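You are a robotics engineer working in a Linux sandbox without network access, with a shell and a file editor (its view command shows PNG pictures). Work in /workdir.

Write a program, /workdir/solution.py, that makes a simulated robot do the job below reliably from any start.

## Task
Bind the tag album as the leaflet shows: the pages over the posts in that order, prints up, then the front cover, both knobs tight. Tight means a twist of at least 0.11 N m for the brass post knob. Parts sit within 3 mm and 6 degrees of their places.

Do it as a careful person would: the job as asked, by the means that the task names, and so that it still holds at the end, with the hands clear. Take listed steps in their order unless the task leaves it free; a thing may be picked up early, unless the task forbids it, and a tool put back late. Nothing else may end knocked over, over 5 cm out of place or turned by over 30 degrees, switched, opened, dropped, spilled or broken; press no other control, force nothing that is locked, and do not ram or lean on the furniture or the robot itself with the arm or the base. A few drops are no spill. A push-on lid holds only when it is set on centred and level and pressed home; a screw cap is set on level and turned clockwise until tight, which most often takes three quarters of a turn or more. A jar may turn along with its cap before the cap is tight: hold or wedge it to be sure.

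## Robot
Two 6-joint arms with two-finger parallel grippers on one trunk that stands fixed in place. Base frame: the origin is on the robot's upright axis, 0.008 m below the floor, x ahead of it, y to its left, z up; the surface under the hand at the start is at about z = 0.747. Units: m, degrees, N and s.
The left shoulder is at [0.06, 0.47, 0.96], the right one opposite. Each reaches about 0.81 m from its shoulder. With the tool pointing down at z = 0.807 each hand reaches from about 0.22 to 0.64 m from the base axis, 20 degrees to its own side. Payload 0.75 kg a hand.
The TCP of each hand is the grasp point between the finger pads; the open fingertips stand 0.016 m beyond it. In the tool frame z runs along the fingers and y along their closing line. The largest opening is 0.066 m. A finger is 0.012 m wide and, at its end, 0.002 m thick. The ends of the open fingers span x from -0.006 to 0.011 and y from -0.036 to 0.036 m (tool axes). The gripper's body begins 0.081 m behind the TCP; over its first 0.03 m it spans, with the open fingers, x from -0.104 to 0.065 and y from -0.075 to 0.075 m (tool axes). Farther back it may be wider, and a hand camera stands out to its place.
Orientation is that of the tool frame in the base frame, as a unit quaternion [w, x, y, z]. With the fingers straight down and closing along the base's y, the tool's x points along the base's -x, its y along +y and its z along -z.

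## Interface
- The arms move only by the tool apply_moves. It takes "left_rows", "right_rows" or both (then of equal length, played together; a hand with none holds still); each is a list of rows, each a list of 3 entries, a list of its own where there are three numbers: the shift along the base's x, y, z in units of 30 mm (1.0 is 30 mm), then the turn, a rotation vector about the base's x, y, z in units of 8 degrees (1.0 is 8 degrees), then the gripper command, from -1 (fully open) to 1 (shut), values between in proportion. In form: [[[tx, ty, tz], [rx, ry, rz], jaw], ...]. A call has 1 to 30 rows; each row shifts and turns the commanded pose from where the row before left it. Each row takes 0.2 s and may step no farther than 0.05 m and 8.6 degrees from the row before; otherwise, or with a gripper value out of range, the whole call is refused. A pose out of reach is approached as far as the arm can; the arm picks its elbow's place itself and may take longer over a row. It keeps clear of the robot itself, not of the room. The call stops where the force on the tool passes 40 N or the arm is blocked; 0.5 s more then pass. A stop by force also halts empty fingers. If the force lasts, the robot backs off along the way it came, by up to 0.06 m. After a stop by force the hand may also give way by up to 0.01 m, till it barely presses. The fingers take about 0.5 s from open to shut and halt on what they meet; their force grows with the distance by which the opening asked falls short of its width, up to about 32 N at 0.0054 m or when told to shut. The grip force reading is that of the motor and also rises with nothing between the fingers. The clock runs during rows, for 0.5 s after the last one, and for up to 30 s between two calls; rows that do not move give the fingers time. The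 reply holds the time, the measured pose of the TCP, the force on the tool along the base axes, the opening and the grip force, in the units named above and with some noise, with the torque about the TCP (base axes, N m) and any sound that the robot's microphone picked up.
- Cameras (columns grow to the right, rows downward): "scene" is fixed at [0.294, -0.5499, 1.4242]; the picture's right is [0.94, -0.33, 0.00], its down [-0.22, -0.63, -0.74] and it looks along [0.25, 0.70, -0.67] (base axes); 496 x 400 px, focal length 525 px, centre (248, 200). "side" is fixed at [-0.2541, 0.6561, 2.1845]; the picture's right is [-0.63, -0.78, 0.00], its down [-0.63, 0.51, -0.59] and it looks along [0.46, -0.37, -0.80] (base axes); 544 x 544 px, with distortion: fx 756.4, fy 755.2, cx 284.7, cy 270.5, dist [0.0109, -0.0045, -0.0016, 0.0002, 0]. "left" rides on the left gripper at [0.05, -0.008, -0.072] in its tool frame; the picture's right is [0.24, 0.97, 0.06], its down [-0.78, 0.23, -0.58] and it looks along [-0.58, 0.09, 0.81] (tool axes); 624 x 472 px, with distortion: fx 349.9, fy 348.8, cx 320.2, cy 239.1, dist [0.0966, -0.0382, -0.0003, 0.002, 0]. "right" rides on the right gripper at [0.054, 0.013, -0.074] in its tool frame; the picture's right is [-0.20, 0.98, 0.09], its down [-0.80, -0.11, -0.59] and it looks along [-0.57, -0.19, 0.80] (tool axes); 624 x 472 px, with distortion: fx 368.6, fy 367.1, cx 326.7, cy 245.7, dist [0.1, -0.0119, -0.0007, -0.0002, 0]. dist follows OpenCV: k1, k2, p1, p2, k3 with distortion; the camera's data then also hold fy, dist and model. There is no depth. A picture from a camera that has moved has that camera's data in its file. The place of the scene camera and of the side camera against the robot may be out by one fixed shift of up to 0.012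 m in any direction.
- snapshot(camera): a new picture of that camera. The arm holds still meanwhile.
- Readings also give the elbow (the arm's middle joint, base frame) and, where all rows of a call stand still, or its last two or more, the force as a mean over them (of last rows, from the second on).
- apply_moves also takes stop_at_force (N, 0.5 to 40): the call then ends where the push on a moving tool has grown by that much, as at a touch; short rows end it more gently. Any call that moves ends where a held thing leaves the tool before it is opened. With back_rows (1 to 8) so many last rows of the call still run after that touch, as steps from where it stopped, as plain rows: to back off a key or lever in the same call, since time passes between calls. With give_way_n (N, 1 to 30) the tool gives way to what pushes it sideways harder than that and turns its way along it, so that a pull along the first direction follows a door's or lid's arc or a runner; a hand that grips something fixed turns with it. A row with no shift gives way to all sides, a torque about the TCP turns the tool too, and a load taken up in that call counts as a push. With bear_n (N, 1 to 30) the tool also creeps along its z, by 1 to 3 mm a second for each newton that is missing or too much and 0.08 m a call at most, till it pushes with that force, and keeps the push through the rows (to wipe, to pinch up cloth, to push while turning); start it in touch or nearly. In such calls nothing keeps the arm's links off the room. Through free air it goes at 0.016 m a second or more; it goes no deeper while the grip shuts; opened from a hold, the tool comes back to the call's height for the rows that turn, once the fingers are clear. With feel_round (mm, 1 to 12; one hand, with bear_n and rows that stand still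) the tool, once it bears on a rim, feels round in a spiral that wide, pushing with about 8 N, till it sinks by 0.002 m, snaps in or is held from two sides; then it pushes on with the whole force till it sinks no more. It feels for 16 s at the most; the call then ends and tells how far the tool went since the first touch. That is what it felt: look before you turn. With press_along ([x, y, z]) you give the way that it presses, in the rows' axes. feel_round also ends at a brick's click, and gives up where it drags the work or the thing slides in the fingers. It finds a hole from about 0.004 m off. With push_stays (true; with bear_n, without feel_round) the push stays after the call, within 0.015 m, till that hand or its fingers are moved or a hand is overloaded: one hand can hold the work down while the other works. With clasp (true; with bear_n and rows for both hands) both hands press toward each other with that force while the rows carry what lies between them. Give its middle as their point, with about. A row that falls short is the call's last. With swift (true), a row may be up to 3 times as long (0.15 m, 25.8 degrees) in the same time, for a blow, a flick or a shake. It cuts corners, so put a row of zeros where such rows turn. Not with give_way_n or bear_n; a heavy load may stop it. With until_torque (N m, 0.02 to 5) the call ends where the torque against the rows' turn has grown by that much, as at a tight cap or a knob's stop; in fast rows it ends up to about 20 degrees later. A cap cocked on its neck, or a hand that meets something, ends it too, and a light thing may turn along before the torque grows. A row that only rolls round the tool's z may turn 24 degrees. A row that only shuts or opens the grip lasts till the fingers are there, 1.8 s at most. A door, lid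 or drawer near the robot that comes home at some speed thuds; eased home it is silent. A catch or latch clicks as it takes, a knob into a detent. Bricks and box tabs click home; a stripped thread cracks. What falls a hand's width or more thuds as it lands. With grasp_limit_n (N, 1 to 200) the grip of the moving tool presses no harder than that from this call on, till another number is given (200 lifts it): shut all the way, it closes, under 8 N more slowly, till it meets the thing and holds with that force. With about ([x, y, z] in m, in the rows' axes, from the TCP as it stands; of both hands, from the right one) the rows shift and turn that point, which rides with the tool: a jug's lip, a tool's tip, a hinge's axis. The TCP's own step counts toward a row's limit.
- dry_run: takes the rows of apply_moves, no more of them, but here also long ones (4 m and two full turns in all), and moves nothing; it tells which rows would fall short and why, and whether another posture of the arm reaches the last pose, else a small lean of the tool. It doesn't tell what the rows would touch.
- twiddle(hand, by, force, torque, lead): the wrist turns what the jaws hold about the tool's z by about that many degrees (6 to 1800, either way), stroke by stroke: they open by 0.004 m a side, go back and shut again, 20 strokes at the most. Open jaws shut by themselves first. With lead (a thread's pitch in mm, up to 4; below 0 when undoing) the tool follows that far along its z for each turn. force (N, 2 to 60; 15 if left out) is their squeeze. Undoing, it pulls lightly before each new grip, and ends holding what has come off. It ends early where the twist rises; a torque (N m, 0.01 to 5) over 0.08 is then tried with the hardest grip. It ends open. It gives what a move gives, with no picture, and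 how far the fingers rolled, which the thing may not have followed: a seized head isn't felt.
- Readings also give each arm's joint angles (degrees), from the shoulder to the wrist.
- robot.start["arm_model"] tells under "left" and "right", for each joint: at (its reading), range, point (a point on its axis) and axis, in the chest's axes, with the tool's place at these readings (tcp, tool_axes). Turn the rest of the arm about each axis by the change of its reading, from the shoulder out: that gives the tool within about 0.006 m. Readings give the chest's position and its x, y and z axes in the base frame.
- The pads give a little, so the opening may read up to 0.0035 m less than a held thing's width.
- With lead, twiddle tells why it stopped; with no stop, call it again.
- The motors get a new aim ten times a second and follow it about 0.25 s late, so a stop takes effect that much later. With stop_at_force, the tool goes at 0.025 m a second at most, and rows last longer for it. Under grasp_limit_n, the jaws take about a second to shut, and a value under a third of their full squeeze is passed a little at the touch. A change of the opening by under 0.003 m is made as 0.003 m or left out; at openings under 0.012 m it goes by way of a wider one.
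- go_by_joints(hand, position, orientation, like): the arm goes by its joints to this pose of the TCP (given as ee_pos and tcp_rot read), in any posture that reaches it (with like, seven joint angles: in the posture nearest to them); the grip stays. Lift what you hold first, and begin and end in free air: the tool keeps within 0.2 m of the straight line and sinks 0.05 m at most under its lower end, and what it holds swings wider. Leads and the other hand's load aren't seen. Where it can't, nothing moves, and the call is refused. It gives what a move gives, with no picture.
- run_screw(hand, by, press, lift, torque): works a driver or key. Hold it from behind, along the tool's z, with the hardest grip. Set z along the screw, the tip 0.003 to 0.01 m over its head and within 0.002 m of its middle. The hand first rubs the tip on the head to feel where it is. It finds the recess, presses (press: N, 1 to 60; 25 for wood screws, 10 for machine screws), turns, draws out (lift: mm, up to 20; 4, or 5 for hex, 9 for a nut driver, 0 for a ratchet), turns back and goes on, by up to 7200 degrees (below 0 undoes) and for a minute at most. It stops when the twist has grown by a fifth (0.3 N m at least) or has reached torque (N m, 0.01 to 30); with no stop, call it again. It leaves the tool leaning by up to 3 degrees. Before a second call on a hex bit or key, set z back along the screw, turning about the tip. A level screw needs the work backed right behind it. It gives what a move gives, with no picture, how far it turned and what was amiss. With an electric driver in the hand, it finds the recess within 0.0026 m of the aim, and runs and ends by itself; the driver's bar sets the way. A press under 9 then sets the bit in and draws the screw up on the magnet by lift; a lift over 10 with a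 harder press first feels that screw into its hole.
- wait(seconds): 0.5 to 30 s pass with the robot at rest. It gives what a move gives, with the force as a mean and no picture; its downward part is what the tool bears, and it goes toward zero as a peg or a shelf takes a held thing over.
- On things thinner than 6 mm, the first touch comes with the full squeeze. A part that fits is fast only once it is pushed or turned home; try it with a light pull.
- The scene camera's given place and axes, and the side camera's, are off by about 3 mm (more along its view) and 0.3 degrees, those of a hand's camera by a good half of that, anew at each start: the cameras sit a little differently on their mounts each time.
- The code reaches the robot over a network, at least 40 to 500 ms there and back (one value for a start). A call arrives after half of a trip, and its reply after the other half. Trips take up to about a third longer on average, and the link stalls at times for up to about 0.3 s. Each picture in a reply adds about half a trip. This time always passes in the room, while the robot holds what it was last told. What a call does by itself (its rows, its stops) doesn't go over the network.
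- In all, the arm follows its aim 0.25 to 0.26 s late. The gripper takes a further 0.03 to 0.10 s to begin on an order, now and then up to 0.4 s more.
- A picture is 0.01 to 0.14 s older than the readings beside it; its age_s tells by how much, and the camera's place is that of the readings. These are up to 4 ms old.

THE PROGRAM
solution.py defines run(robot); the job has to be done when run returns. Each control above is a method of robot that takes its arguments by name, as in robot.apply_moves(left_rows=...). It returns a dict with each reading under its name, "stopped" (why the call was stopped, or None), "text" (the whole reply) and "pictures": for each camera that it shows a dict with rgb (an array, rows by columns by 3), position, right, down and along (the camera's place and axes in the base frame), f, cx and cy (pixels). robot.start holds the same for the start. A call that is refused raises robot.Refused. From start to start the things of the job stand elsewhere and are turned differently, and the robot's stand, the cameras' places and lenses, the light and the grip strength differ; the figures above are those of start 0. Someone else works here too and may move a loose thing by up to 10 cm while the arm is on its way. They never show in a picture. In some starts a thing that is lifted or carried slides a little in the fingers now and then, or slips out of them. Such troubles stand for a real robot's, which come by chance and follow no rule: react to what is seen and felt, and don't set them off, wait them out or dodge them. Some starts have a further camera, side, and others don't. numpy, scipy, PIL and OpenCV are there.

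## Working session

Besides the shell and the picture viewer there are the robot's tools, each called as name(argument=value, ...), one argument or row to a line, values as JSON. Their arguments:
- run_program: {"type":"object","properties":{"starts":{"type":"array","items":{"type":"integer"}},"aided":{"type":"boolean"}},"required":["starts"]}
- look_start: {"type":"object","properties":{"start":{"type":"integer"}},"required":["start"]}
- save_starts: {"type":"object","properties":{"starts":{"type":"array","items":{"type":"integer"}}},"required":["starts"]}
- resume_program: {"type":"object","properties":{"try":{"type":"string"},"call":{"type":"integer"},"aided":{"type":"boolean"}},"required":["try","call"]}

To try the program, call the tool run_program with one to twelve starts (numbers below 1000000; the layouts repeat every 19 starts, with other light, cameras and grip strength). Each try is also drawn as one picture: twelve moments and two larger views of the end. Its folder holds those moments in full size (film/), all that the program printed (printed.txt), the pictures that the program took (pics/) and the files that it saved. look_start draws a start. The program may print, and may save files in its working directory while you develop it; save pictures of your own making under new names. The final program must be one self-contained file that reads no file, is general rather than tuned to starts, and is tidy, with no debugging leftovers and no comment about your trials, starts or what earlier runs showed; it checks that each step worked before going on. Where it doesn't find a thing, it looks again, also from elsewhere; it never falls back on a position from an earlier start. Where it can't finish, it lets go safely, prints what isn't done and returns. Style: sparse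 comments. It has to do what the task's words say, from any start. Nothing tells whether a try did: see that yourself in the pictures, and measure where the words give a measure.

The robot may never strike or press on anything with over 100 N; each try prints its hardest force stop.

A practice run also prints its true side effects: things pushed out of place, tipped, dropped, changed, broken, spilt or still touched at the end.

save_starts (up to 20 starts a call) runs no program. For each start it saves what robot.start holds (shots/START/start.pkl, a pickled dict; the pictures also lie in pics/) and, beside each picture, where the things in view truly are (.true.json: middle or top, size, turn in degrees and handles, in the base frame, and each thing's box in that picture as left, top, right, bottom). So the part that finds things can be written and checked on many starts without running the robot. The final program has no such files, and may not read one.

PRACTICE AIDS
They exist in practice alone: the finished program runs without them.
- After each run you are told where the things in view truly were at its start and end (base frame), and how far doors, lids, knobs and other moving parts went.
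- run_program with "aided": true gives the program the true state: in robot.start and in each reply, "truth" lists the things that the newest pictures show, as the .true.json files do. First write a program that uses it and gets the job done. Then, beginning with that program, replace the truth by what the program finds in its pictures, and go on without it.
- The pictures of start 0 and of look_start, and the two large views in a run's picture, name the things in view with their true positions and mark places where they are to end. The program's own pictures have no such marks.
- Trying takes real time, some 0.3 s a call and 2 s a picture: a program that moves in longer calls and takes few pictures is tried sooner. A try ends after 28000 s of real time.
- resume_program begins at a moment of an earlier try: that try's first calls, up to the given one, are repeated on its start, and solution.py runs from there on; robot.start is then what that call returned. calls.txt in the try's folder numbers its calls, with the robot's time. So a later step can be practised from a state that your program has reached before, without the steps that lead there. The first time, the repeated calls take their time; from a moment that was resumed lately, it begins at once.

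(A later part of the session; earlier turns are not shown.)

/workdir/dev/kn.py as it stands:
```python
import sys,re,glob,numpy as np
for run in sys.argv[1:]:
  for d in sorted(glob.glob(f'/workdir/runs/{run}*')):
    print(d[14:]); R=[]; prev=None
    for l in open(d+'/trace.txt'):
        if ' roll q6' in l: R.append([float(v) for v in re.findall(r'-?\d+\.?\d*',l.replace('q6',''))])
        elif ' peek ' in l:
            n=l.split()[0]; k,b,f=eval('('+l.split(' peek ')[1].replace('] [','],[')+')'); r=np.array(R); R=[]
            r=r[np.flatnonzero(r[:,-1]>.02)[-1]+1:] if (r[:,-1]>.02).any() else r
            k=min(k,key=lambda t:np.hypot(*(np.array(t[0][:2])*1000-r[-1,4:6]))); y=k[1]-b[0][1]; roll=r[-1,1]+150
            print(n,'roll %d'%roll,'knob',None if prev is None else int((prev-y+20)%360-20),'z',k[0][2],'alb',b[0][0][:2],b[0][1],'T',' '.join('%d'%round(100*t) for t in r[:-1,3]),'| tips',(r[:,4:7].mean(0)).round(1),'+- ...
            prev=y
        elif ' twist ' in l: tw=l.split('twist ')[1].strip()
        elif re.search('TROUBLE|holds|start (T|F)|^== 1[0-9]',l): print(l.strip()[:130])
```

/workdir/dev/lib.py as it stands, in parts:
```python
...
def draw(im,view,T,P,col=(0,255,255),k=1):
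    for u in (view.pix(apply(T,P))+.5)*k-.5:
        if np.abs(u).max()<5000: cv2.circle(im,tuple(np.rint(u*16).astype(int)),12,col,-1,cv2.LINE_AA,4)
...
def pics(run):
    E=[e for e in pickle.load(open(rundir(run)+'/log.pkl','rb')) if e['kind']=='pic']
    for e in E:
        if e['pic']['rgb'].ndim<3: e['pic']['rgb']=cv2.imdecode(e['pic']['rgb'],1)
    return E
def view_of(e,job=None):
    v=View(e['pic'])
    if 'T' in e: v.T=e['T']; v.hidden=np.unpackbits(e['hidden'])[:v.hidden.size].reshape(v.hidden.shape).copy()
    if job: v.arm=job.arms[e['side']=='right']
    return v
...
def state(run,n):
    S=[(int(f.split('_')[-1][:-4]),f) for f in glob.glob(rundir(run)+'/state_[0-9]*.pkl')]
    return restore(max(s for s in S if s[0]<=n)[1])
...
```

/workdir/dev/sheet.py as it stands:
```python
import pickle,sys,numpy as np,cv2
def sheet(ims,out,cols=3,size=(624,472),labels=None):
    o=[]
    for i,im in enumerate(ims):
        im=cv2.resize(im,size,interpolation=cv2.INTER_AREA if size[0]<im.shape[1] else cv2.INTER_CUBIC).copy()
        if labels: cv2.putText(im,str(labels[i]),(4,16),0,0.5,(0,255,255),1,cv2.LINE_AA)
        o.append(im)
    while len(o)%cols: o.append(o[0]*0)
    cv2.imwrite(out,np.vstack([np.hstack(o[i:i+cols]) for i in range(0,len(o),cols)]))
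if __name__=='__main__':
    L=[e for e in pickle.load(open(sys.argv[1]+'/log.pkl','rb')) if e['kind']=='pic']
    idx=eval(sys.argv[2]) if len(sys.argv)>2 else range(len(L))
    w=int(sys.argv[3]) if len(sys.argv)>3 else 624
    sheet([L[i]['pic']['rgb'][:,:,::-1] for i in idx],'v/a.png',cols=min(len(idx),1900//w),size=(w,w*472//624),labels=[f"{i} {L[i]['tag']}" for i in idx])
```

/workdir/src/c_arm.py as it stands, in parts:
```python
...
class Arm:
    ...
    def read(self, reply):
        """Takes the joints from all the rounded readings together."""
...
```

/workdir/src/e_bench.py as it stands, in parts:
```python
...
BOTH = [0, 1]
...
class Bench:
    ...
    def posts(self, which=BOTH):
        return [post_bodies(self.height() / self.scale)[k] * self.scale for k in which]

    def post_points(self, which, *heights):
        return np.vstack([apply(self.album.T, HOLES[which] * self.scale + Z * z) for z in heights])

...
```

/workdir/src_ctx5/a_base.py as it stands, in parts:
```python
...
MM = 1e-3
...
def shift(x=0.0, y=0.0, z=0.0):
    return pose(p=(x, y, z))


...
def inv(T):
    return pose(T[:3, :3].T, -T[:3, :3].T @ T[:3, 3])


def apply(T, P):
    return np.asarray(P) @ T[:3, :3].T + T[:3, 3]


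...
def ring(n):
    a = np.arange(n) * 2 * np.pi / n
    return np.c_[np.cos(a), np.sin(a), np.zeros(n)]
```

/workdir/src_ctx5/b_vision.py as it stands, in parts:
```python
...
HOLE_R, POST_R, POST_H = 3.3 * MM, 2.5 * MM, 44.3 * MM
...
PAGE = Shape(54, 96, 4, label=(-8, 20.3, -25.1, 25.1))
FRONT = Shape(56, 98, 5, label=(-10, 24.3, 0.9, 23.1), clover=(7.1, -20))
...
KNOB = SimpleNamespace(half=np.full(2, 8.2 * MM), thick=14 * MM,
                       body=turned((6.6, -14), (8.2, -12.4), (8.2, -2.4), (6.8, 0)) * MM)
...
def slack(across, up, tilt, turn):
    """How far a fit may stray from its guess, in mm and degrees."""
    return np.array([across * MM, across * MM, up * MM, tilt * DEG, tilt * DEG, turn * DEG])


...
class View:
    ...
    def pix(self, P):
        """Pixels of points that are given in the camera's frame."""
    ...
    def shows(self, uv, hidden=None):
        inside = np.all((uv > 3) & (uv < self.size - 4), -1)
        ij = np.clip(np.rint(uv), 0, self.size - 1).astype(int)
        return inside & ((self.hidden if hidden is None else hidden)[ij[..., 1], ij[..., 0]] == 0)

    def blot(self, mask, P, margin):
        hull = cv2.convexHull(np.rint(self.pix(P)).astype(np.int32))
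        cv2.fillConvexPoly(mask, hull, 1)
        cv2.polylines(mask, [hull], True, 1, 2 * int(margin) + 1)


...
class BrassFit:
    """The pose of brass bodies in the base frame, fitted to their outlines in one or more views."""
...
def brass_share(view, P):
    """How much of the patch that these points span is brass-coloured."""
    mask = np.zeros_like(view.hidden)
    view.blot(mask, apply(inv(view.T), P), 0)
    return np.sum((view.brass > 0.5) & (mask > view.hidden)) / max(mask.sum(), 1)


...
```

```bash
cd /workdir && python3 dev/kn.py 029 030 031 032 2>&1 | cut -c1-215 | sed 's/alb \[[^]]*\]//' | head -90
```

```text
029_start9
== 10 screwing the first knob on call 312 clock 523.0
364 holds True
364 start True 7 depth 4.4
568 TROUBLE a knob does not get tight ['drive', 'attempt', 'fasten']
782 TROUBLE a knob does not get tight ['drive', 'attempt', 'fasten']
833 TROUBLE the posts are not where they were ['cap', 'offer', 'see_posts']
886 holds True
886 start True 12 depth 9.1
892 TROUBLE the album has moved ['brace', 'see_album', 'level_album']
939 TROUBLE the left arm was stopped: stopped in row 2 (left hand): the held thing ['turn_knob', 'roll', 'play']
1116 TROUBLE the left arm was stopped: stopped in row 2 (left hand): the held thing ['turn_knob', 'roll', 'play']
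1170 TROUBLE a knob is not where it was ['take', 'seize', 'inspect']
1371 TROUBLE a knob does not get tight ['drive', 'attempt', 'fasten']
1585 TROUBLE a knob does not get tight ['drive', 'attempt', 'fasten']
1797 TROUBLE a knob does not get tight ['drive', 'attempt', 'fasten']
2009 TROUBLE a knob does not get tight ['drive', 'attempt', 'fasten']
2227 TROUBLE a knob does not get tight ['drive', 'attempt', 'fasten']
030_start9
== 10 screwing the first knob on call 312 clock 523.0
358 holds True
358 start True 7 depth 3.6
395 roll 300 knob None z 0.797  -1.0 T 2 4 6 2 7 -1 0 0 -4 | tips [274.9  35.7 791.7] +- [0.1 0.3 0.3] w 15.7 0.000 idle 0.022 l
409 roll 300 knob 299 z 0.796  -1.0 T 2 6 3 4 7 3 -1 4 3 | tips [274.6  35.5 791.2] +- [0.3 0.1 0.4] w 15.7 0.000 idle 0.027 l
423 roll 300 knob 300 z 0.796  -1.0 T 5 1 1 3 1 1 -1 -1 0 | tips [274.4  35.6 791.5] +- [0.3 0.3 0.4] w 15.7 0.000 idle 0.023 l
440 roll 300 knob 299 z 0.795  -1.0 T 10 4 4 7 3 1 8 5 -3 -4 -1 -1 | tips [274.4  35.6 790.7] +- [0.2 0.2 0.4] w 15.7 0.000 idle 0.023 l
454 roll 300 knob 298 z 0.795  -1.0 T 6 3 3 7 3 1 0 0 -1 | tips [273.7  36.1 789.4] +- [0.3 0.2 0.5] w 15.7 0.000 idle 0.023 l
468 roll 301 knob 299 z 0.794  -1.0 T 6 3 3 2 7 0 1 -1 -3 | tips [273.   36.5 787.9] +- [0.5 0.5 1.2] w 15.7 0.000 idle 0.023 l
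482 roll 301 knob 290 z 0.793  -1.0 T 5 8 3 5 5 2 5 5 4 | tips [272.7  36.7 786.6] +- [0.3 0.5 1.4] w 15.7 0.000 idle 0.027 l
496 roll 79 knob 10 z 0.793  -1.0 T 11 5 18 22 21 18 14 22 27 | tips [276.5  38.7 789.1] +- [1.2 0.3 0.6] w 15.4 0.210 idle 0.027 l
== 11 screwing the second knob on call 500 clock 779.0
558 start True 4 depth 3.8
594 roll 300 knob 202 z 0.797  -2.0 T 5 3 7 7 -3 4 -1 -1 7 | tips [270.  -28.4 789.1] +- [2.7 2.3 0.4] w 15.0 0.000 idle 0.027 r
611 roll 300 knob 293 z 0.796  -2.0 T 0 5 10 6 5 5 0 -3 1 -1 -1 5 | tips [271.1 -28.9 787.8] +- [2.3 2.9 0.4] w 15.4 0.000 idle 0.027 r
625 roll 301 knob 296 z 0.796  -3.0 T 1 4 3 6 -1 -1 1 3 -1 | tips [270.5 -28.6 787.2] +- [2.  2.2 0.4] w 15.4 0.000 idle 0.026 r
639 roll 300 knob 297 z 0.795  -3.0 T 3 7 4 2 4 0 -1 0 2 | tips [270.7 -28.2 786.8] +- [1.9 2.1 0.7] w 15.4 0.000 idle 0.025 r
640 TROUBLE the right arm was stopped: stopped in row 12 (right hand): the force o ['turn_knob', 'roll', 'play']
647 TROUBLE the album has moved ['fasten', 'see_album', 'level_album']
031_start9
== 10 screwing the first knob on call 312 clock 523.0
356 start True 4 depth 4.4
398 roll 300 knob None z 0.797  -6.0 T -1 6 7 -1 4 7 3 5 8 6 8 7 2 7 | tips [270.3  34.4 790.7] +- [0.2 0.2 0.5] w 15.7 0.017 idle 0.059 l cover 785.8
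429 roll 300 knob 295 z 0.796  -6.0 T 0 0 2 4 6 5 3 -3 2 3 -1 -1 2 4 | tips [270.4  34.4 791.9] +- [0.3 0.2 0.8] w 15.7 0.006 idle 0.034 l cover 785.8
448 roll 300 knob 298 z 0.796  -6.0 T 0 9 6 7 4 4 8 6 -1 -2 0 4 0 4 | tips [270.7  34.4 789.2] +- [0.3 0.3 0.7] w 15.7 0.020 idle 0.038 l cover 785.8
467 roll 300 knob 289 z 0.795  -6.0 T 1 3 6 4 4 4 8 -2 4 -2 -1 0 2 2 | tips [270.6  34.4 789.3] +- [0.4 0.5 1.2] w 15.4 0.013 idle 0.038 l cover 785.8
522 TROUBLE the fingers do not get round a knob ['attempt', 'fasten', 'grip_knob']
586 TROUBLE the fingers do not get round a knob ['attempt', 'fasten', 'grip_knob']
658 roll 139 knob 124 z 0.795  -9.0 T 0 4 1 12 10 13 12 15 10 14 12 | tips [270.   35.9 791.9] +- [0.8 0.8 1. ] w 15.7 0.097 idle 0.036 l cover 786.2
699 TROUBLE the fingers do not get round a knob ['attempt', 'fasten', 'grip_knob']
032_start9
== 10 screwing the first knob on call 312 clock 523.0
368 holds True
368 start True 15 depth 3.6
409 roll 300 knob None z 0.797  2.0 T 5 5 4 2 3 5 3 3 -1 9 2 4 | tips [269.5  36.5 792.1] +- [0.1 0.2 0.3] w 15.7 0.018 idle 0.034 l cover 787.3
444 roll 300 knob 300 z 0.796  2.0 T 2 2 2 6 2 1 -1 1 5 3 4 1 | tips [268.3  36.8 792.7] +- [1.  0.6 0.5] w 15.7 0.011 idle 0.027 l cover 787.3
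472 roll 300 knob 300 z 0.796  3.0 T -1 0 2 4 1 2 -3 1 2 0 3 1 | tips [268.5  36.6 792.1] +- [0.2 0.2 0.6] w 15.7 0.004 idle 0.024 l cover 787.3
497 roll 300 knob 298 z 0.795  2.0 T 4 8 6 8 4 -4 3 -1 1 -1 1 1 | tips [268.7  36.4 791.9] +- [0.5 0.4 0.4] w 15.7 0.017 idle 0.024 l cover 787.3
521 roll 300 knob 295 z 0.794  2.0 T 3 5 5 -1 6 5 1 5 -2 1 3 1 | tips [270.   36.  792.4] +- [0.6 0.5 0.6] w 15.7 0.014 idle 0.024 l cover 787.3
548 roll 301 knob 296 z 0.794  2.0 T 0 2 3 6 5 2 -2 3 1 4 0 4 | tips [270.5  35.9 792.7] +- [0.5 0.8 0.5] w 15.7 0.012 idle 0.024 l cover 787.3
588 roll 230 knob 210 z 0.793  2.0 T 3 5 5 7 3 1 2 10 7 14 14 15 20 16 | tips [270.9  35.5 792.7] +- [0.3 0.5 1.5] w 15.7 0.147 idle 0.025 l cover 787.3
```

```bash
cd /workdir && for r in 027_start3 028_start12 028_start9; do echo $r; grep -c peek runs/$r/trace.txt; done; python3 dev/kn.py 028_start12 028_start9 2>&1 | cut -c1-190 | sed 's/alb \[[^]]*\]//' | head -70
```

```text
027_start3
0
028_start12
0
028_start9
0
028_start12
47 TROUBLE the fingers do not get down beside the back cover ['bring_album', 'carry', 'take']
54 TROUBLE the back cover cannot be taken where it lies ['bind', 'bring_album', 'carry']
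== 10 screwing the first knob on call 327 clock 588.3
373 start True 4 depth 4.9
557 TROUBLE the album has moved ['fasten', 'grip_knob', 'level_album']
834 TROUBLE a knob does not get tight ['drive', 'attempt', 'fasten']
891 TROUBLE the right arm was stopped: stopped in row 1 (right hand): the held thi ['turn_knob', 'roll', 'play']
895 TROUBLE the album has moved ['fasten', 'see_album', 'level_album']
895 TROUBLE a part is out of reach ['carry', 'drag', 'stroke']
944 TROUBLE the back cover is nowhere to be seen ['fasten', 'bring_album', 'find']
993 TROUBLE the back cover is nowhere to be seen ['fasten', 'bring_album', 'find']
1001 TROUBLE the back cover is not where it was ['carry', 'take', 'inspect']
1009 TROUBLE a part is out of reach ['carry', 'drag', 'stroke']
1011 TROUBLE a part is out of reach ['carry', 'drag', 'stroke']
1013 TROUBLE a part is out of reach ['carry', 'drag', 'stroke']
1015 TROUBLE a part is out of reach ['carry', 'drag', 'stroke']
028_start9
163 TROUBLE the fingers do not get down beside the green page ['bind', 'fetch', 'take']
== 10 screwing the first knob on call 312 clock 522.9
357 start True 4 depth 4.5
== 11 screwing the second knob on call 637 clock 931.3
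689 start True 4 depth 4.3
852 TROUBLE the right arm was stopped: stopped in row 1 (right hand): the held thi ['turn_knob', 'roll', 'play']
860 TROUBLE the back cover is not where it was ['fasten', 'see_album', 'inspect']
893 TROUBLE the right arm was stopped: stopped in row 2 (right hand): the held thi ['turn_knob', 'roll', 'play']
941 TROUBLE a knob is nowhere to be seen ['cap', 'fetch', 'find']
1004 TROUBLE the album has moved ['fasten', 'grip_knob', 'level_album']
1004 TROUBLE a part is out of reach ['carry', 'drag', 'stroke']
1022 TROUBLE the back cover is not where it was ['carry', 'take', 'inspect']
1067 TROUBLE the back cover is nowhere to be seen ['fasten', 'bring_album', 'find']
1111 TROUBLE the back cover is nowhere to be seen ['fasten', 'bring_album', 'find']
1122 TROUBLE the back cover is not where it was ['carry', 'take', 'inspect']
1134 TROUBLE the back cover is not where it was ['carry', 'take', 'inspect']
1146 TROUBLE the back cover is not where it was ['carry', 'take', 'inspect']
```

```bash
cd /workdir && cat dev/lib.py dev/show.py dev/ed.py; grep -n "posts calls\|TROUBLE" runs/028_start7/trace.txt | cut -c1-200 | head -20
```

```text
import pickle,sys,time,json,glob
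sys.path.insert(0,'/workdir/dev')
from sheet import sheet
for _f in sorted(glob.glob('/workdir/src/[a-z]_*.py')): exec(compile(open(_f).read(),_f,'exec'))
np.set_printoptions(precision=2,suppress=True,linewidth=220)
U=slack(1,1,1,1)
def draw(im,view,T,P,col=(0,255,255),k=1):
    for u in (view.pix(apply(T,P))+.5)*k-.5:
        if np.abs(u).max()<5000: cv2.circle(im,tuple(np.rint(u*16).astype(int)),12,col,-1,cv2.LINE_AA,4)
def truth(s):
    T={}
    for f in glob.glob(f'/workdir/shots/{s}/pics/*.true.json'):
        for t in json.load(open(f))['things']: T[(t['name'],tuple(t['centre']))]=t
    return list(T.values())
def rundir(run): return glob.glob(f'/workdir/runs/{run}*')[0]
def pics(run):
    E=[e for e in pickle.load(open(rundir(run)+'/log.pkl','rb')) if e['kind']=='pic']
    for e in E:
        if e['pic']['rgb'].ndim<3: e['pic']['rgb']=cv2.imdecode(e['pic']['rgb'],1)
    return E
def view_of(e,job=None):
    v=View(e['pic'])
    if 'T' in e: v.T=e['T']; v.hidden=np.unpackbits(e['hidden'])[:v.hidden.size].reshape(v.hidden.shape).copy()
    if job: v.arm=job.arms[e['side']=='right']
    return v
def restore(path):
    u=pickle.Unpickler(open(path,'rb')); u.persistent_load=lambda k:None if k=='robot' else globals()[k]
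    g=u.load(); return g[1] if isinstance(g,tuple) else g
def state(run,n):
    S=[(int(f.split('_')[-1][:-4]),f) for f in glob.glob(rundir(run)+'/state_[0-9]*.pkl')]
    return restore(max(s for s in S if s[0]<=n)[1])
def P6(T): return f'{T[:3, 3] / MM} yaw {yaw_of(T) / DEG:.1f} tilt {tilt_of(T) / DEG:.1f}'
exec(open('/workdir/dev/lib.py').read())
A=pics(sys.argv[1]); want=eval(sys.argv[2]); w=int(sys.argv[3]) if len(sys.argv)>3 else 474
E=[e for e in A if e['n'] in want]
sheet([e['pic']['rgb'][:,:,::-1] for e in E],'/workdir/v/a.png',min(len(E),1900//w),(w,w*472//624),[e['tag'] for e in E])
for e in E:
    if len(sys.argv)>4: print(e['tag'],'tips',apply(e['hand'],Z*TIP)/MM,e['width'],[(t['name'][:10],t['centre'],t.get('yaw'),t.get('tilt')) for t in e['truth'] or [] if any(k in t['name'] for k in sys.argv[4:])])
import glob,re
def where(a):
    F=[p for p in sorted(glob.glob('/workdir/src/[a-z]_*.py')) if a in open(p).read()]
    assert len(F)==1,(a,F); return F[0]
def sub(a,b,p=None):
    p=p or where(a); s=open(p).read(); assert s.count(a)==1,(p,a,s.count(a)); open(p,'w').write(s.replace(a,b))
def method(name,text,p=None):
    """replace a def (method or function) by text"""
    p=p or where(f'def {name}('); L=open(p).read().split('\n')
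    i=next(k for k,l in enumerate(L) if l.strip().startswith(f'def {name}(')); ind=len(L[i])-len(L[i].lstrip()); j=i+1
    while j<len(L) and (not L[j].strip() or len(L[j])-len(L[j].lstrip())>ind): j+=1
    while not L[j-1].strip(): j-=1
    new=text.strip('\n').split('\n') if text.strip() else []
    if not new: j+=1+(ind==0)
    open(p,'w').write('\n'.join(L[:i]+new+L[j:]))
25:   70 posts calls 5 [313.44  -1.48 737.59] yaw 89.9 tilt 0.0 (array([20, 41]), 0.77, -0.4) [([0.318, 0.001, 0.758], 90.0, 0)]
42:100 TROUBLE the posts are not where they were ['thread', 'offer', 'see_posts']
56:130 TROUBLE the posts are not where they were ['thread', 'offer', 'see_posts']
70:160 TROUBLE the posts are not where they were ['thread', 'offer', 'see_posts']
84:192 TROUBLE the posts are not where they were ['thread', 'offer', 'see_posts']
98:221 TROUBLE the posts are not where they were ['thread', 'offer', 'see_posts']
112:252 TROUBLE the posts are not where they were ['thread', 'offer', 'see_posts']
126:282 TROUBLE the posts are not where they were ['thread', 'offer', 'see_posts']
140:311 TROUBLE the posts are not where they were ['thread', 'offer', 'see_posts']
154:340 TROUBLE the posts are not where they were ['thread', 'offer', 'see_posts']
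163:357 TROUBLE the yellow page has moved ['bind', 'fetch', 'take']
168:366 TROUBLE the yellow page is not where it was ['fetch', 'take', 'inspect']
191:410 TROUBLE the yellow page is nowhere to be seen ['attempt', 'bind', 'find']
```

```bash
cd /workdir && cat > dev/t50.py <<'E'
exec(open('/workdir/dev/lib.py').read())
run=sys.argv[1]; want=eval(sys.argv[2])
A=[e for e in pics(run) if e['n'] in want and 'see_posts' in e['tag']]
ims=[];tags=[]
for e in A:
    job=state(run,e['n']); v=view_of(e,job); job.album.T=e['album']; arm=v.arm
    shape=PAGE if len(job.stack)<7 else FRONT
    v.blot(v.hidden, apply(inv(e['eye']) @ e['held'], shape.body * job.scale), 2)
    f=BrassFit([v],job.posts(),job.album.T,slack(3,.4,.1,1.5),(14,8,5,3,3))
    rims={k: job.post_points([k], POST_H * job.scale) + ring(8) * 4 * MM for k in BOTH}
    print(e['tag'],f.hits,round(f.share,2),[v.shows(v.pix(apply(inv(v.T),rims[k]))).sum() for k in BOTH],e['held'][:3,3]/MM, e['hand'][:3,3]/MM)
    im=v.rgb.copy(); im[v.hidden>0]=im[v.hidden>0]*0.6
    for k in BOTH: draw(im,v,inv(v.T),rims[k])
    ims.append(im[:,:,::-1]); tags.append(e['tag'])
sheet(ims,'/workdir/v/a.png',min(len(ims),3),(624,472),tags)
E
python3 dev/t50.py 028_start7 "list(range(60,71))+list(range(120,131))"
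```

```text
68 offer/see_posts [18  0] 0.58 [np.int64(8), np.int64(0)] [-0.44 -0.   11.06] [304.25  19.34 811.49]
70 offer/see_posts [ 0 44] 0.92 [np.int64(0), np.int64(8)] [-0.17  0.05 10.92] [349.16  24.16 811.02]
124 offer/see_posts [17  0] 0.49 [np.int64(8), np.int64(0)] [-0.05  0.   10.84] [300.66  17.84 811.75]
126 offer/see_posts [ 0 13] 0.27 [np.int64(0), np.int64(8)] [ 0.13  0.08 10.55] [350.11  23.04 812.17]
128 offer/see_posts [15  0] 0.31 [np.int64(8), np.int64(0)] [ 0.13  0.08 10.58] [294.95  21.19 811.72]
130 offer/see_posts [ 0 16] 0.33 [np.int64(0), np.int64(8)] [ 0.14  0.07 10.55] [353.55  24.6  810.61]
```

View /workdir/v/a.png

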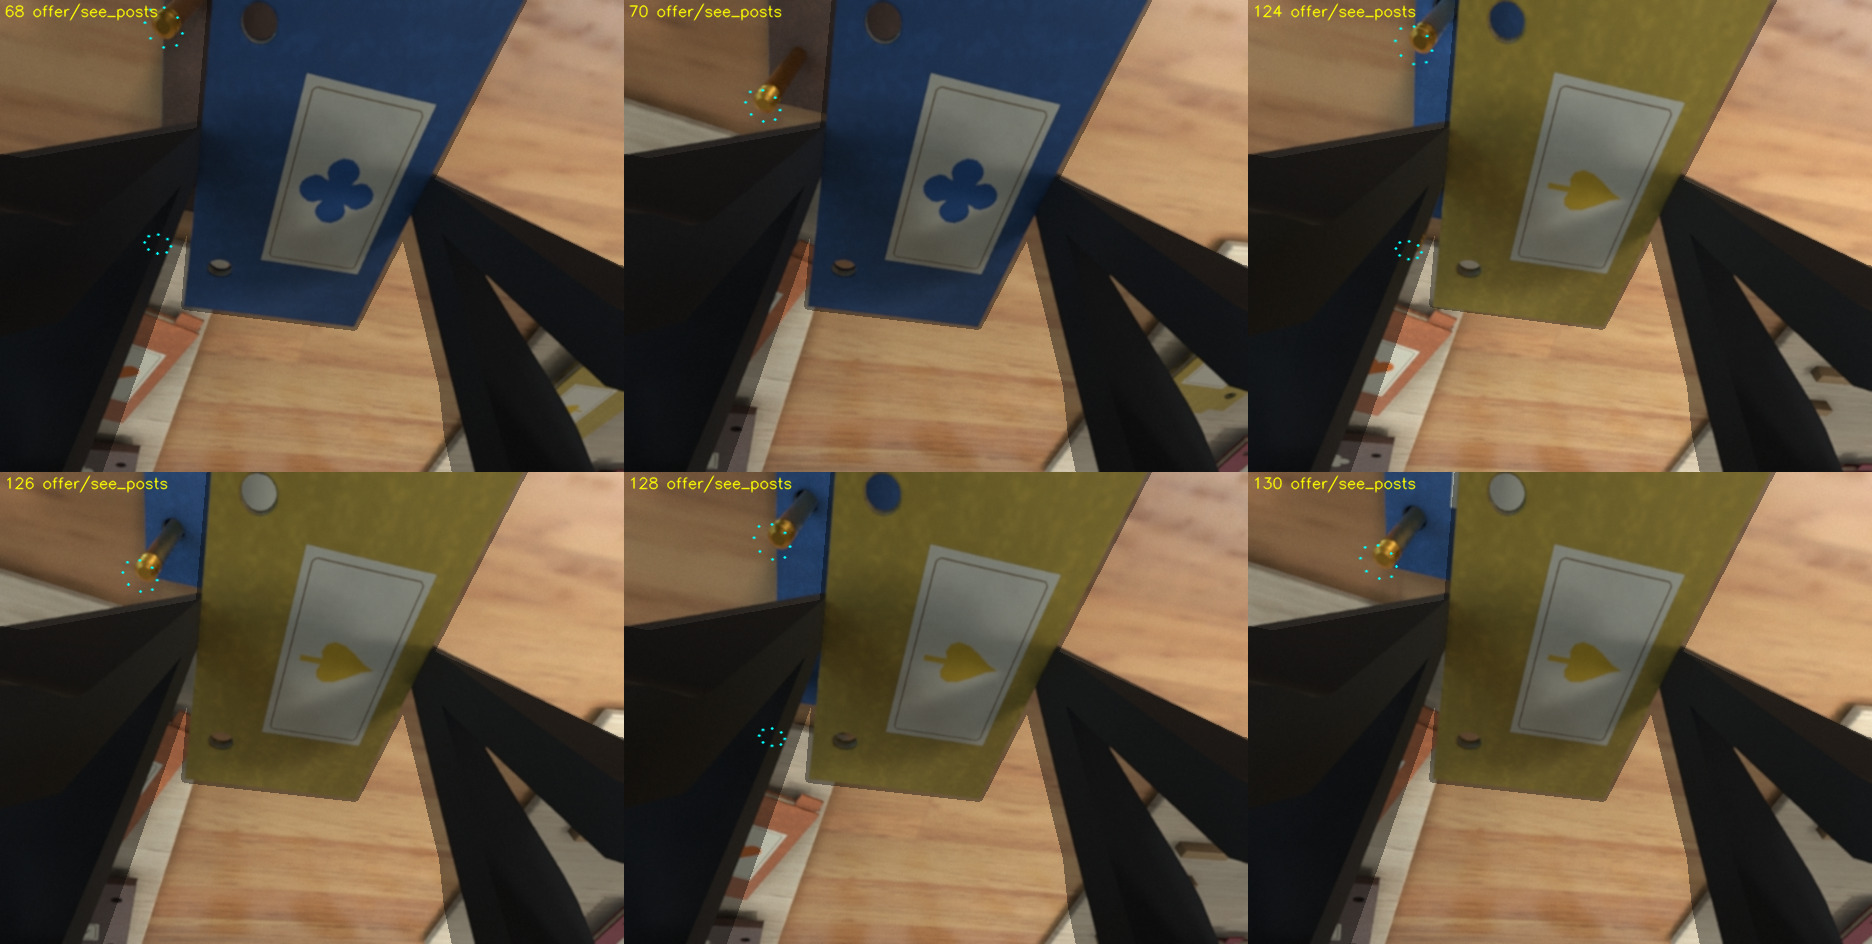

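```bash
cd /workdir && cat > dev/t51.py <<'E'
exec(open('/workdir/dev/lib.py').read())
rng=np.random.default_rng(0); TR=[];FA=[]
for d in sorted(glob.glob('/workdir/runs/02[678]*')):
    run=d.split('/')[-1]
    A=[e for e in pics(run) if 'see_posts' in e['tag'] and e.get('album') is not None]
    for e in A:
        job=state(run,e['n']); v=view_of(e,job); job.album.T=e['album']
        if len(job.stack)>7: continue
        shape=PAGE if len(job.stack)<7 else FRONT
        v.blot(v.hidden, apply(inv(e['eye']) @ e['held'], shape.body * job.scale), 2)
        for k in BOTH:
            if v.shows(v.pix(apply(inv(v.T),job.post_points([k], POST_H * job.scale) + ring(8) * 4 * MM))).all():
                f=BrassFit([v],job.posts([k]),job.album.T,slack(3,.4,.1,1.5),(14,8,5,3,3))
                TR.append((f.hits[0],f.share,len(job.stack)))
                if f.share<0.4 and run!='028_start7': print(run,e['n'],k,f.hits,round(f.share,2),len(job.stack))
                for _ in range(2):
                    T=shift(*(ring(24)[rng.integers(24)]*0.014))@job.album.T
                    f=BrassFit([v],job.posts([k]),T,slack(3,.4,.1,1.5),(14,8,5,3,3))
                    FA.append((f.hits[0],f.share))
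TR=np.array(TR);FA=np.array(FA)
print(len(TR),np.percentile(TR[:,:2],[0,1,5,25,50],axis=0).T); print(len(FA),np.percentile(FA,[50,75,90,95,99,100],axis=0).T)
for s in range(8): print(s,np.percentile(TR[TR[:,2]==s,:2],[0,10,50],axis=0).T.ravel())
E
python3 dev/t51.py
```

```text
026_start7 94 1 [19] 0.4 1
026_start7 219 1 [10] 0.38 3
026_start7 221 1 [8] 0.27 3
027_start11 105 1 [19] 0.4 1
028_start11 112 1 [15] 0.33 1
028_start11 114 0 [18] 0.38 1
028_start11 116 1 [16] 0.33 1
028_start11 139 0 [18] 0.38 1
028_start11 141 1 [16] 0.33 1
028_start11 143 0 [17] 0.35 1
028_start11 145 1 [18] 0.38 1
028_start11 173 0 [18] 0.38 1
028_start11 175 1 [17] 0.35 1
170 [[ 6.    9.38 13.   16.   22.  ]
 [ 0.27  0.27  0.3   0.41  0.65]]
340 [[ 0.    1.   11.   15.05 25.61 30.  ]
 [ 0.    0.03  0.33  0.52  0.76  0.89]]
0 [ 6.   11.9  22.5   0.54  0.58  0.9 ]
1 [13.   14.   16.    0.27  0.29  0.38]
2 [13.   18.4  27.    0.6   0.65  0.86]
3 [ 8.   14.   25.    0.27  0.56  0.83]
4 [24.   26.2  34.    0.53  0.66  0.75]
5 [20.   22.3  26.    0.52  0.54  0.69]
6 [18.   22.4  26.    0.49  0.51  0.62]
7 [21.   25.   33.    0.52  0.53  0.75]
```

```bash
cd /workdir && cat > dev/t51.py <<'E'
exec(open('/workdir/dev/lib.py').read())
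rng=np.random.default_rng(0); TR=[];FA=[]
for d in sorted(glob.glob('/workdir/runs/02[4678]*')+glob.glob('/workdir/runs/03*')):
    run=d.split('/')[-1]
    try: A=[e for e in pics(run) if 'see_posts' in e['tag'] and e.get('album') is not None]
    except Exception as x: continue
    for e in A:
        job=state(run,e['n']); v=view_of(e,job); job.album.T=e['album']
        shape=PAGE if len(job.stack)<7 else FRONT if len(job.stack)==7 else KNOB
        v.blot(v.hidden, apply(inv(e['eye']) @ e['held'], shape.body * job.scale), 2)
        for k in BOTH:
            if v.shows(v.pix(apply(inv(v.T),job.post_points([k], POST_H * job.scale) + ring(8) * 4 * MM))).all():
                tip=job.posts([k])[0][24:]
                f=BrassFit([v],job.posts([k]),job.album.T,slack(3,.4,.1,1.5),(14,8,5,3,3))
                TR.append((f.hits[0],f.share,brass_share(v,apply(f.T,tip)),len(job.stack)))
                if TR[-1][2]<0.5 or f.hits[0]<12: print(run,e['n'],k,np.array(TR[-1]))
                for _ in range(3):
                    T=shift(*(ring(24)[rng.integers(24)]*rng.uniform(.015,.04)))@job.album.T
                    if not v.shows(v.pix(apply(inv(v.T)@T,tip))).all(): continue
                    g=BrassFit([v],job.posts([k]),T,slack(3,.4,.1,1.5),(14,8,5,3,3))
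                    FA.append((g.hits[0],g.share,brass_share(v,apply(g.T,tip))))
TR=np.array(TR);FA=np.array(FA)
print(len(TR),np.percentile(TR[:,:3],[0,1,5,25,50],axis=0).T); print(len(FA),np.percentile(FA,[50,75,90,95,99,100],axis=0).T)
for c in ((12,.4,0),(10,.2,0),(10,.2,.3),(10,.2,.45),(12,.22,.45)): print(c,np.all(TR[:,:3]>=c,1).mean(),np.all(FA>=c,1).mean())
E
python3 dev/t51.py
```

```text
024_start1 91 1 [15.    0.75  0.46  1.  ]
024_start1 130 1 [22.    0.81  0.47  2.  ]
024_start1 327 0 [0. 0. 0. 8.]
024_start1 329 0 [0. 0. 0. 8.]
024_start2 353 0 [6.   0.12 0.   7.  ]
024_start2 353 1 [3.   0.06 0.   7.  ]
026_start7 219 1 [10.    0.38  0.67  3.  ]
026_start7 221 1 [8.   0.27 0.61 3.  ]
026_start7 288 1 [24.    0.92  0.32  5.  ]
026_start8 113 0 [11.    0.79  0.73  0.  ]
026_start8 113 1 [6.   0.55 0.61 0.  ]
027_start11 131 0 [26.    0.9   0.38  2.  ]
027_start11 133 1 [18.    0.69  0.2   2.  ]
027_start11 158 0 [25.    0.83  0.39  3.  ]
027_start3 276 1 [22.    0.88  0.48  1.  ]
027_start3 373 1 [32.    0.94  0.49  4.  ]
027_start3 396 1 [31.    0.86  0.47  5.  ]
028_start11 204 1 [19.    0.68  0.06  2.  ]
028_start11 224 0 [23.    0.92  0.43  3.  ]
028_start11 226 1 [18.    0.69  0.27  3.  ]
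028_start11 356 0 [38.    0.93  0.47  7.  ]
028_start9 276 1 [41.    0.85  0.35  6.  ]
030_start9 548 0 [8.   0.19 1.   8.  ]
033_start9 602 0 [9.   0.19 1.   8.  ]
217 [[ 0.    3.48 12.8  16.   23.  ]
 [ 0.    0.07  0.27  0.41  0.67]
 [ 0.    0.    0.42  0.74  0.87]]
204 [[ 0.    0.    1.7   8.   13.97 18.  ]
 [ 0.    0.    0.04  0.21  0.4   0.89]
 [ 0.    0.    0.    0.    0.72  0.93]]
(12, 0.4, 0) 0.7557603686635944 0.00980392156862745
(10, 0.2, 0) 0.9631336405529954 0.04411764705882353
(10, 0.2, 0.3) 0.9493087557603687 0.00980392156862745
(10, 0.2, 0.45) 0.9262672811059908 0.00980392156862745
(12, 0.22, 0.45) 0.9170506912442397 0.00980392156862745
```

```bash
cd /workdir && sed -n 156,192p runs/028_start7/trace.txt | cut -c1-170 | grep -v None; grep -n "spot.*back" runs/028_start9/trace.txt | awk '$2>930 && $2<1030' | cut -c1-170; ls runs/028_start7/film
```

```text
   345 swing miss -1.2 z 750.5 True
   346 swing miss -2.1 z 737.0 True
   347 swing miss 5.2 z 731.5 True
   352 spot left the back cover [313.84  -2.07 738.08] yaw 89.9 tilt 0.0 [([0.318, 0.001, 0.758], 90.0, 0)]
   356 aim calls 0 [-0.14  0.93  0.26]
357 TROUBLE the yellow page has moved ['bind', 'fetch', 'take']
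   360 spot left the back cover [314.02  -2.06 737.9 ] yaw 89.9 tilt 0.0 [([0.318, 0.001, 0.758], 90.0, 0)]
366 TROUBLE the yellow page is not where it was ['fetch', 'take', 'inspect']
   380 spot right the yellow page False [([0.225, 0.075, 0.735], 83.0, 0)]
   384 spot right the yellow page False [([0.225, 0.075, 0.735], 83.0, 0)]
410 TROUBLE the yellow page is nowhere to be seen ['attempt', 'bind', 'find']
410 GAVE UP the yellow page is nowhere to be seen
592:   943 spot right the back cover [ 229.31 -144.91  750.36] yaw -135.7 tilt 0.0 [([0.227, -0.143, 0.77], -136.0, 0)]
593:   946 spot right the back cover [ 229.42 -145.54  750.09] yaw -135.7 tilt 0.0 [([0.227, -0.143, 0.77], -136.0, 0)]
605:   963 spot right the back cover [ 228.42 -144.4   749.95] yaw -139.5 tilt 0.0 [([0.226, -0.141, 0.77], -141.0, 0)]
613:   974 spot right the back cover False [([0.219, -0.145, 0.77], -157.0, 0)]
614:   977 spot right the back cover [ 220.5  -148.46  749.86] yaw -155.2 tilt 0.0 [([0.219, -0.145, 0.77], -157.0, 0)]
622:   990 spot right the back cover [ 221.25 -148.9   750.25] yaw -155.2 tilt 0.0 [([0.219, -0.145, 0.77], -157.0, 0)]
632:   1004 spot right the back cover [ 206.49 -148.29  749.99] yaw 177.3 tilt 0.0 [([0.205, -0.145, 0.77], 175.0, 0)]
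635:   1006 spot right the back cover False [([0.205, -0.145, 0.77], 175.0, 0)]
636:   1008 spot right the back cover False [([0.205, -0.145, 0.77], 175.0, 0)]
637:   1011 spot left the back cover False [([0.205, -0.145, 0.77], 175.0, 0)]
638:   1013 spot right the back cover False [([0.205, -0.145, 0.77], 175.0, 0)]
639:   1015 spot left the back cover [249.78 173.27 923.35] yaw -4.0 tilt 0.0 [([0.205, -0.145, 0.77], 175.0, 0)]
640:   1018 spot right the back cover False [([0.205, -0.145, 0.77], 175.0, 0)]
641:   1020 spot right the back cover False [([0.205, -0.145, 0.77], 175.0, 0)]
642:   1022 spot right the back cover False [([0.205, -0.145, 0.77], 175.0, 0)]
644:   1025 spot left the back cover False [([0.205, -0.145, 0.77], 175.0, 0)]
645:   1027 spot left the back cover False [([0.205, -0.145, 0.77], 175.0, 0)]
646:   1029 spot left the back cover False [([0.205, -0.145, 0.77], 175.0, 0)]
00_0s.png
01_28s.png
02_56s.png
03_79s.png
04_107s.png
05_139s.png
06_184s.png
07_229s.png
08_286s.png
09_356s.png
10_464s.png
11_567s.png
```

View /workdir/runs/028_start7/film.png

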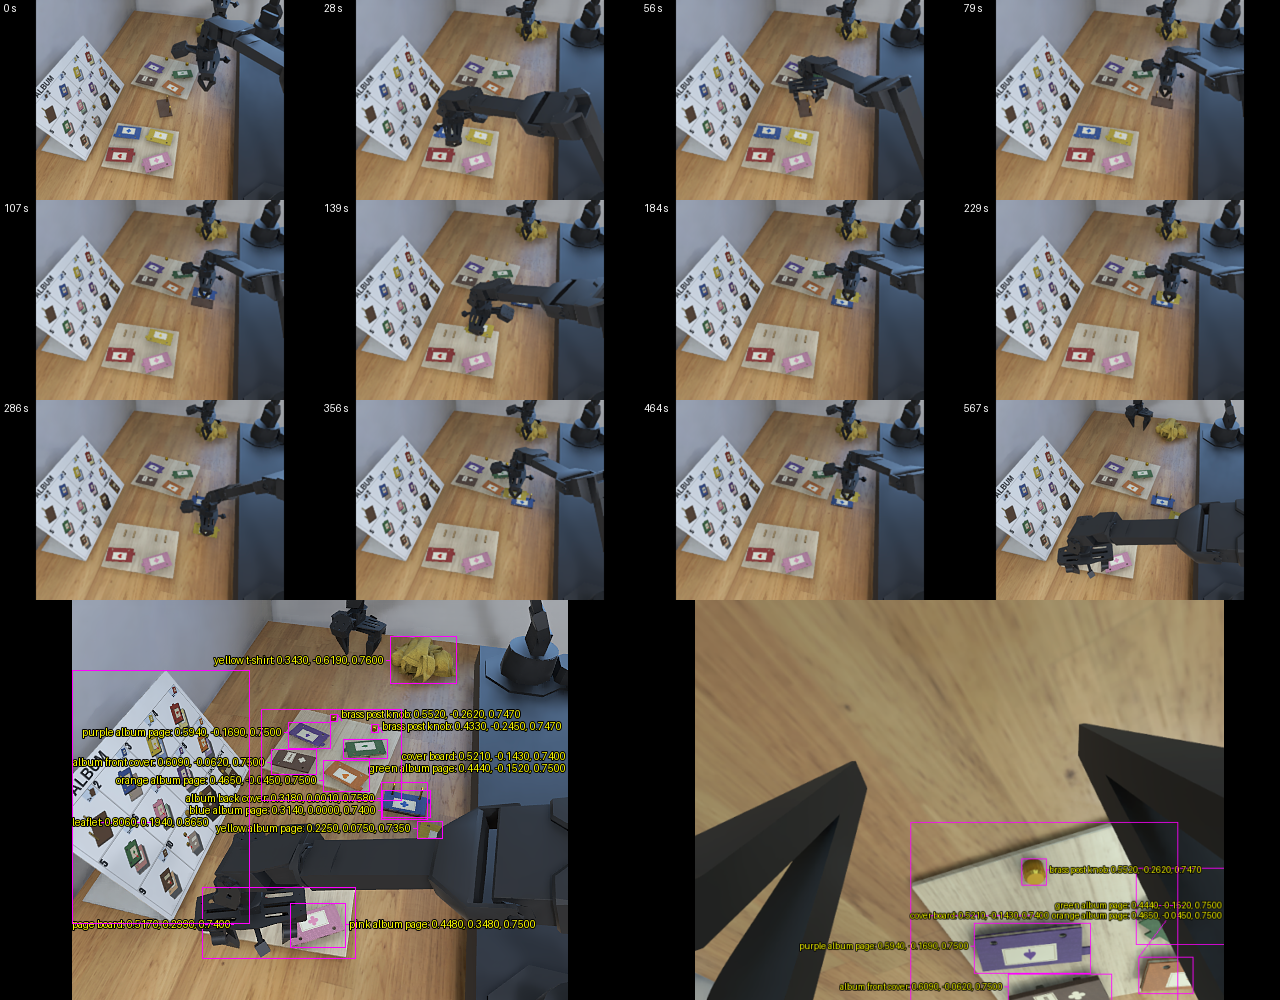

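```bash
cd /workdir && for d in runs/01[5-9]* runs/02* runs/03*; do [ -f $d/trace.txt ] && echo "$(basename $d) $(grep -c '' $d/calls.txt) $(grep '^==' $d/trace.txt | tail -1 | cut -c4-6): $(grep TROUBLE $d/trace.txt | grep -i 'held thing\|has moved\|in the hand' | grep -v 'turn_knob\|grip_knob' | head -4 | sed 's/TROUBLE//; s/the .* arm was stopped: stopped in row//; s/\[.*\]//' | tr '\n' ';')"; done
```

```text
022_start14 387 : 
023_start1 128 2 l: 
023_start2 119 2 l: 119  the back cover has moved ;
024_start1 364 10 : 
024_start2 585 11 : 356  the front cover is not in the hand ;363  the front cover has moved ;415  a knob has moved ;
025_start1 773 13 : 527  the knob has slid in the hand ;
026_start3 159 1 r: 
026_start6 772 13 : 
026_start7 895 13 : 
026_start8 774 13 : 374  a knob has moved ;563  a knob has moved ;
027_start11 359 8 l: 
027_start3 868 13 : 216  the yellow page is not in the hand ;
027_start7 275 2 l: 
027_start9 431 3 l: 
028_start11 892 11 : 70  the blue page is not in the hand ;411  the knob has slid in the hand ;
028_start12 1015 10 : 895  the album has moved ;
028_start7 410 3 l: 357  the yellow page has moved ;
028_start9 1146 11 : 
029_start9 2227 10 : 892  the album has moved ;
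030_start9 647 11 : 647  the album has moved ;
031_start9 699 10 : 
032_start9 592 10 : 
033_start9 904 13 : 
```

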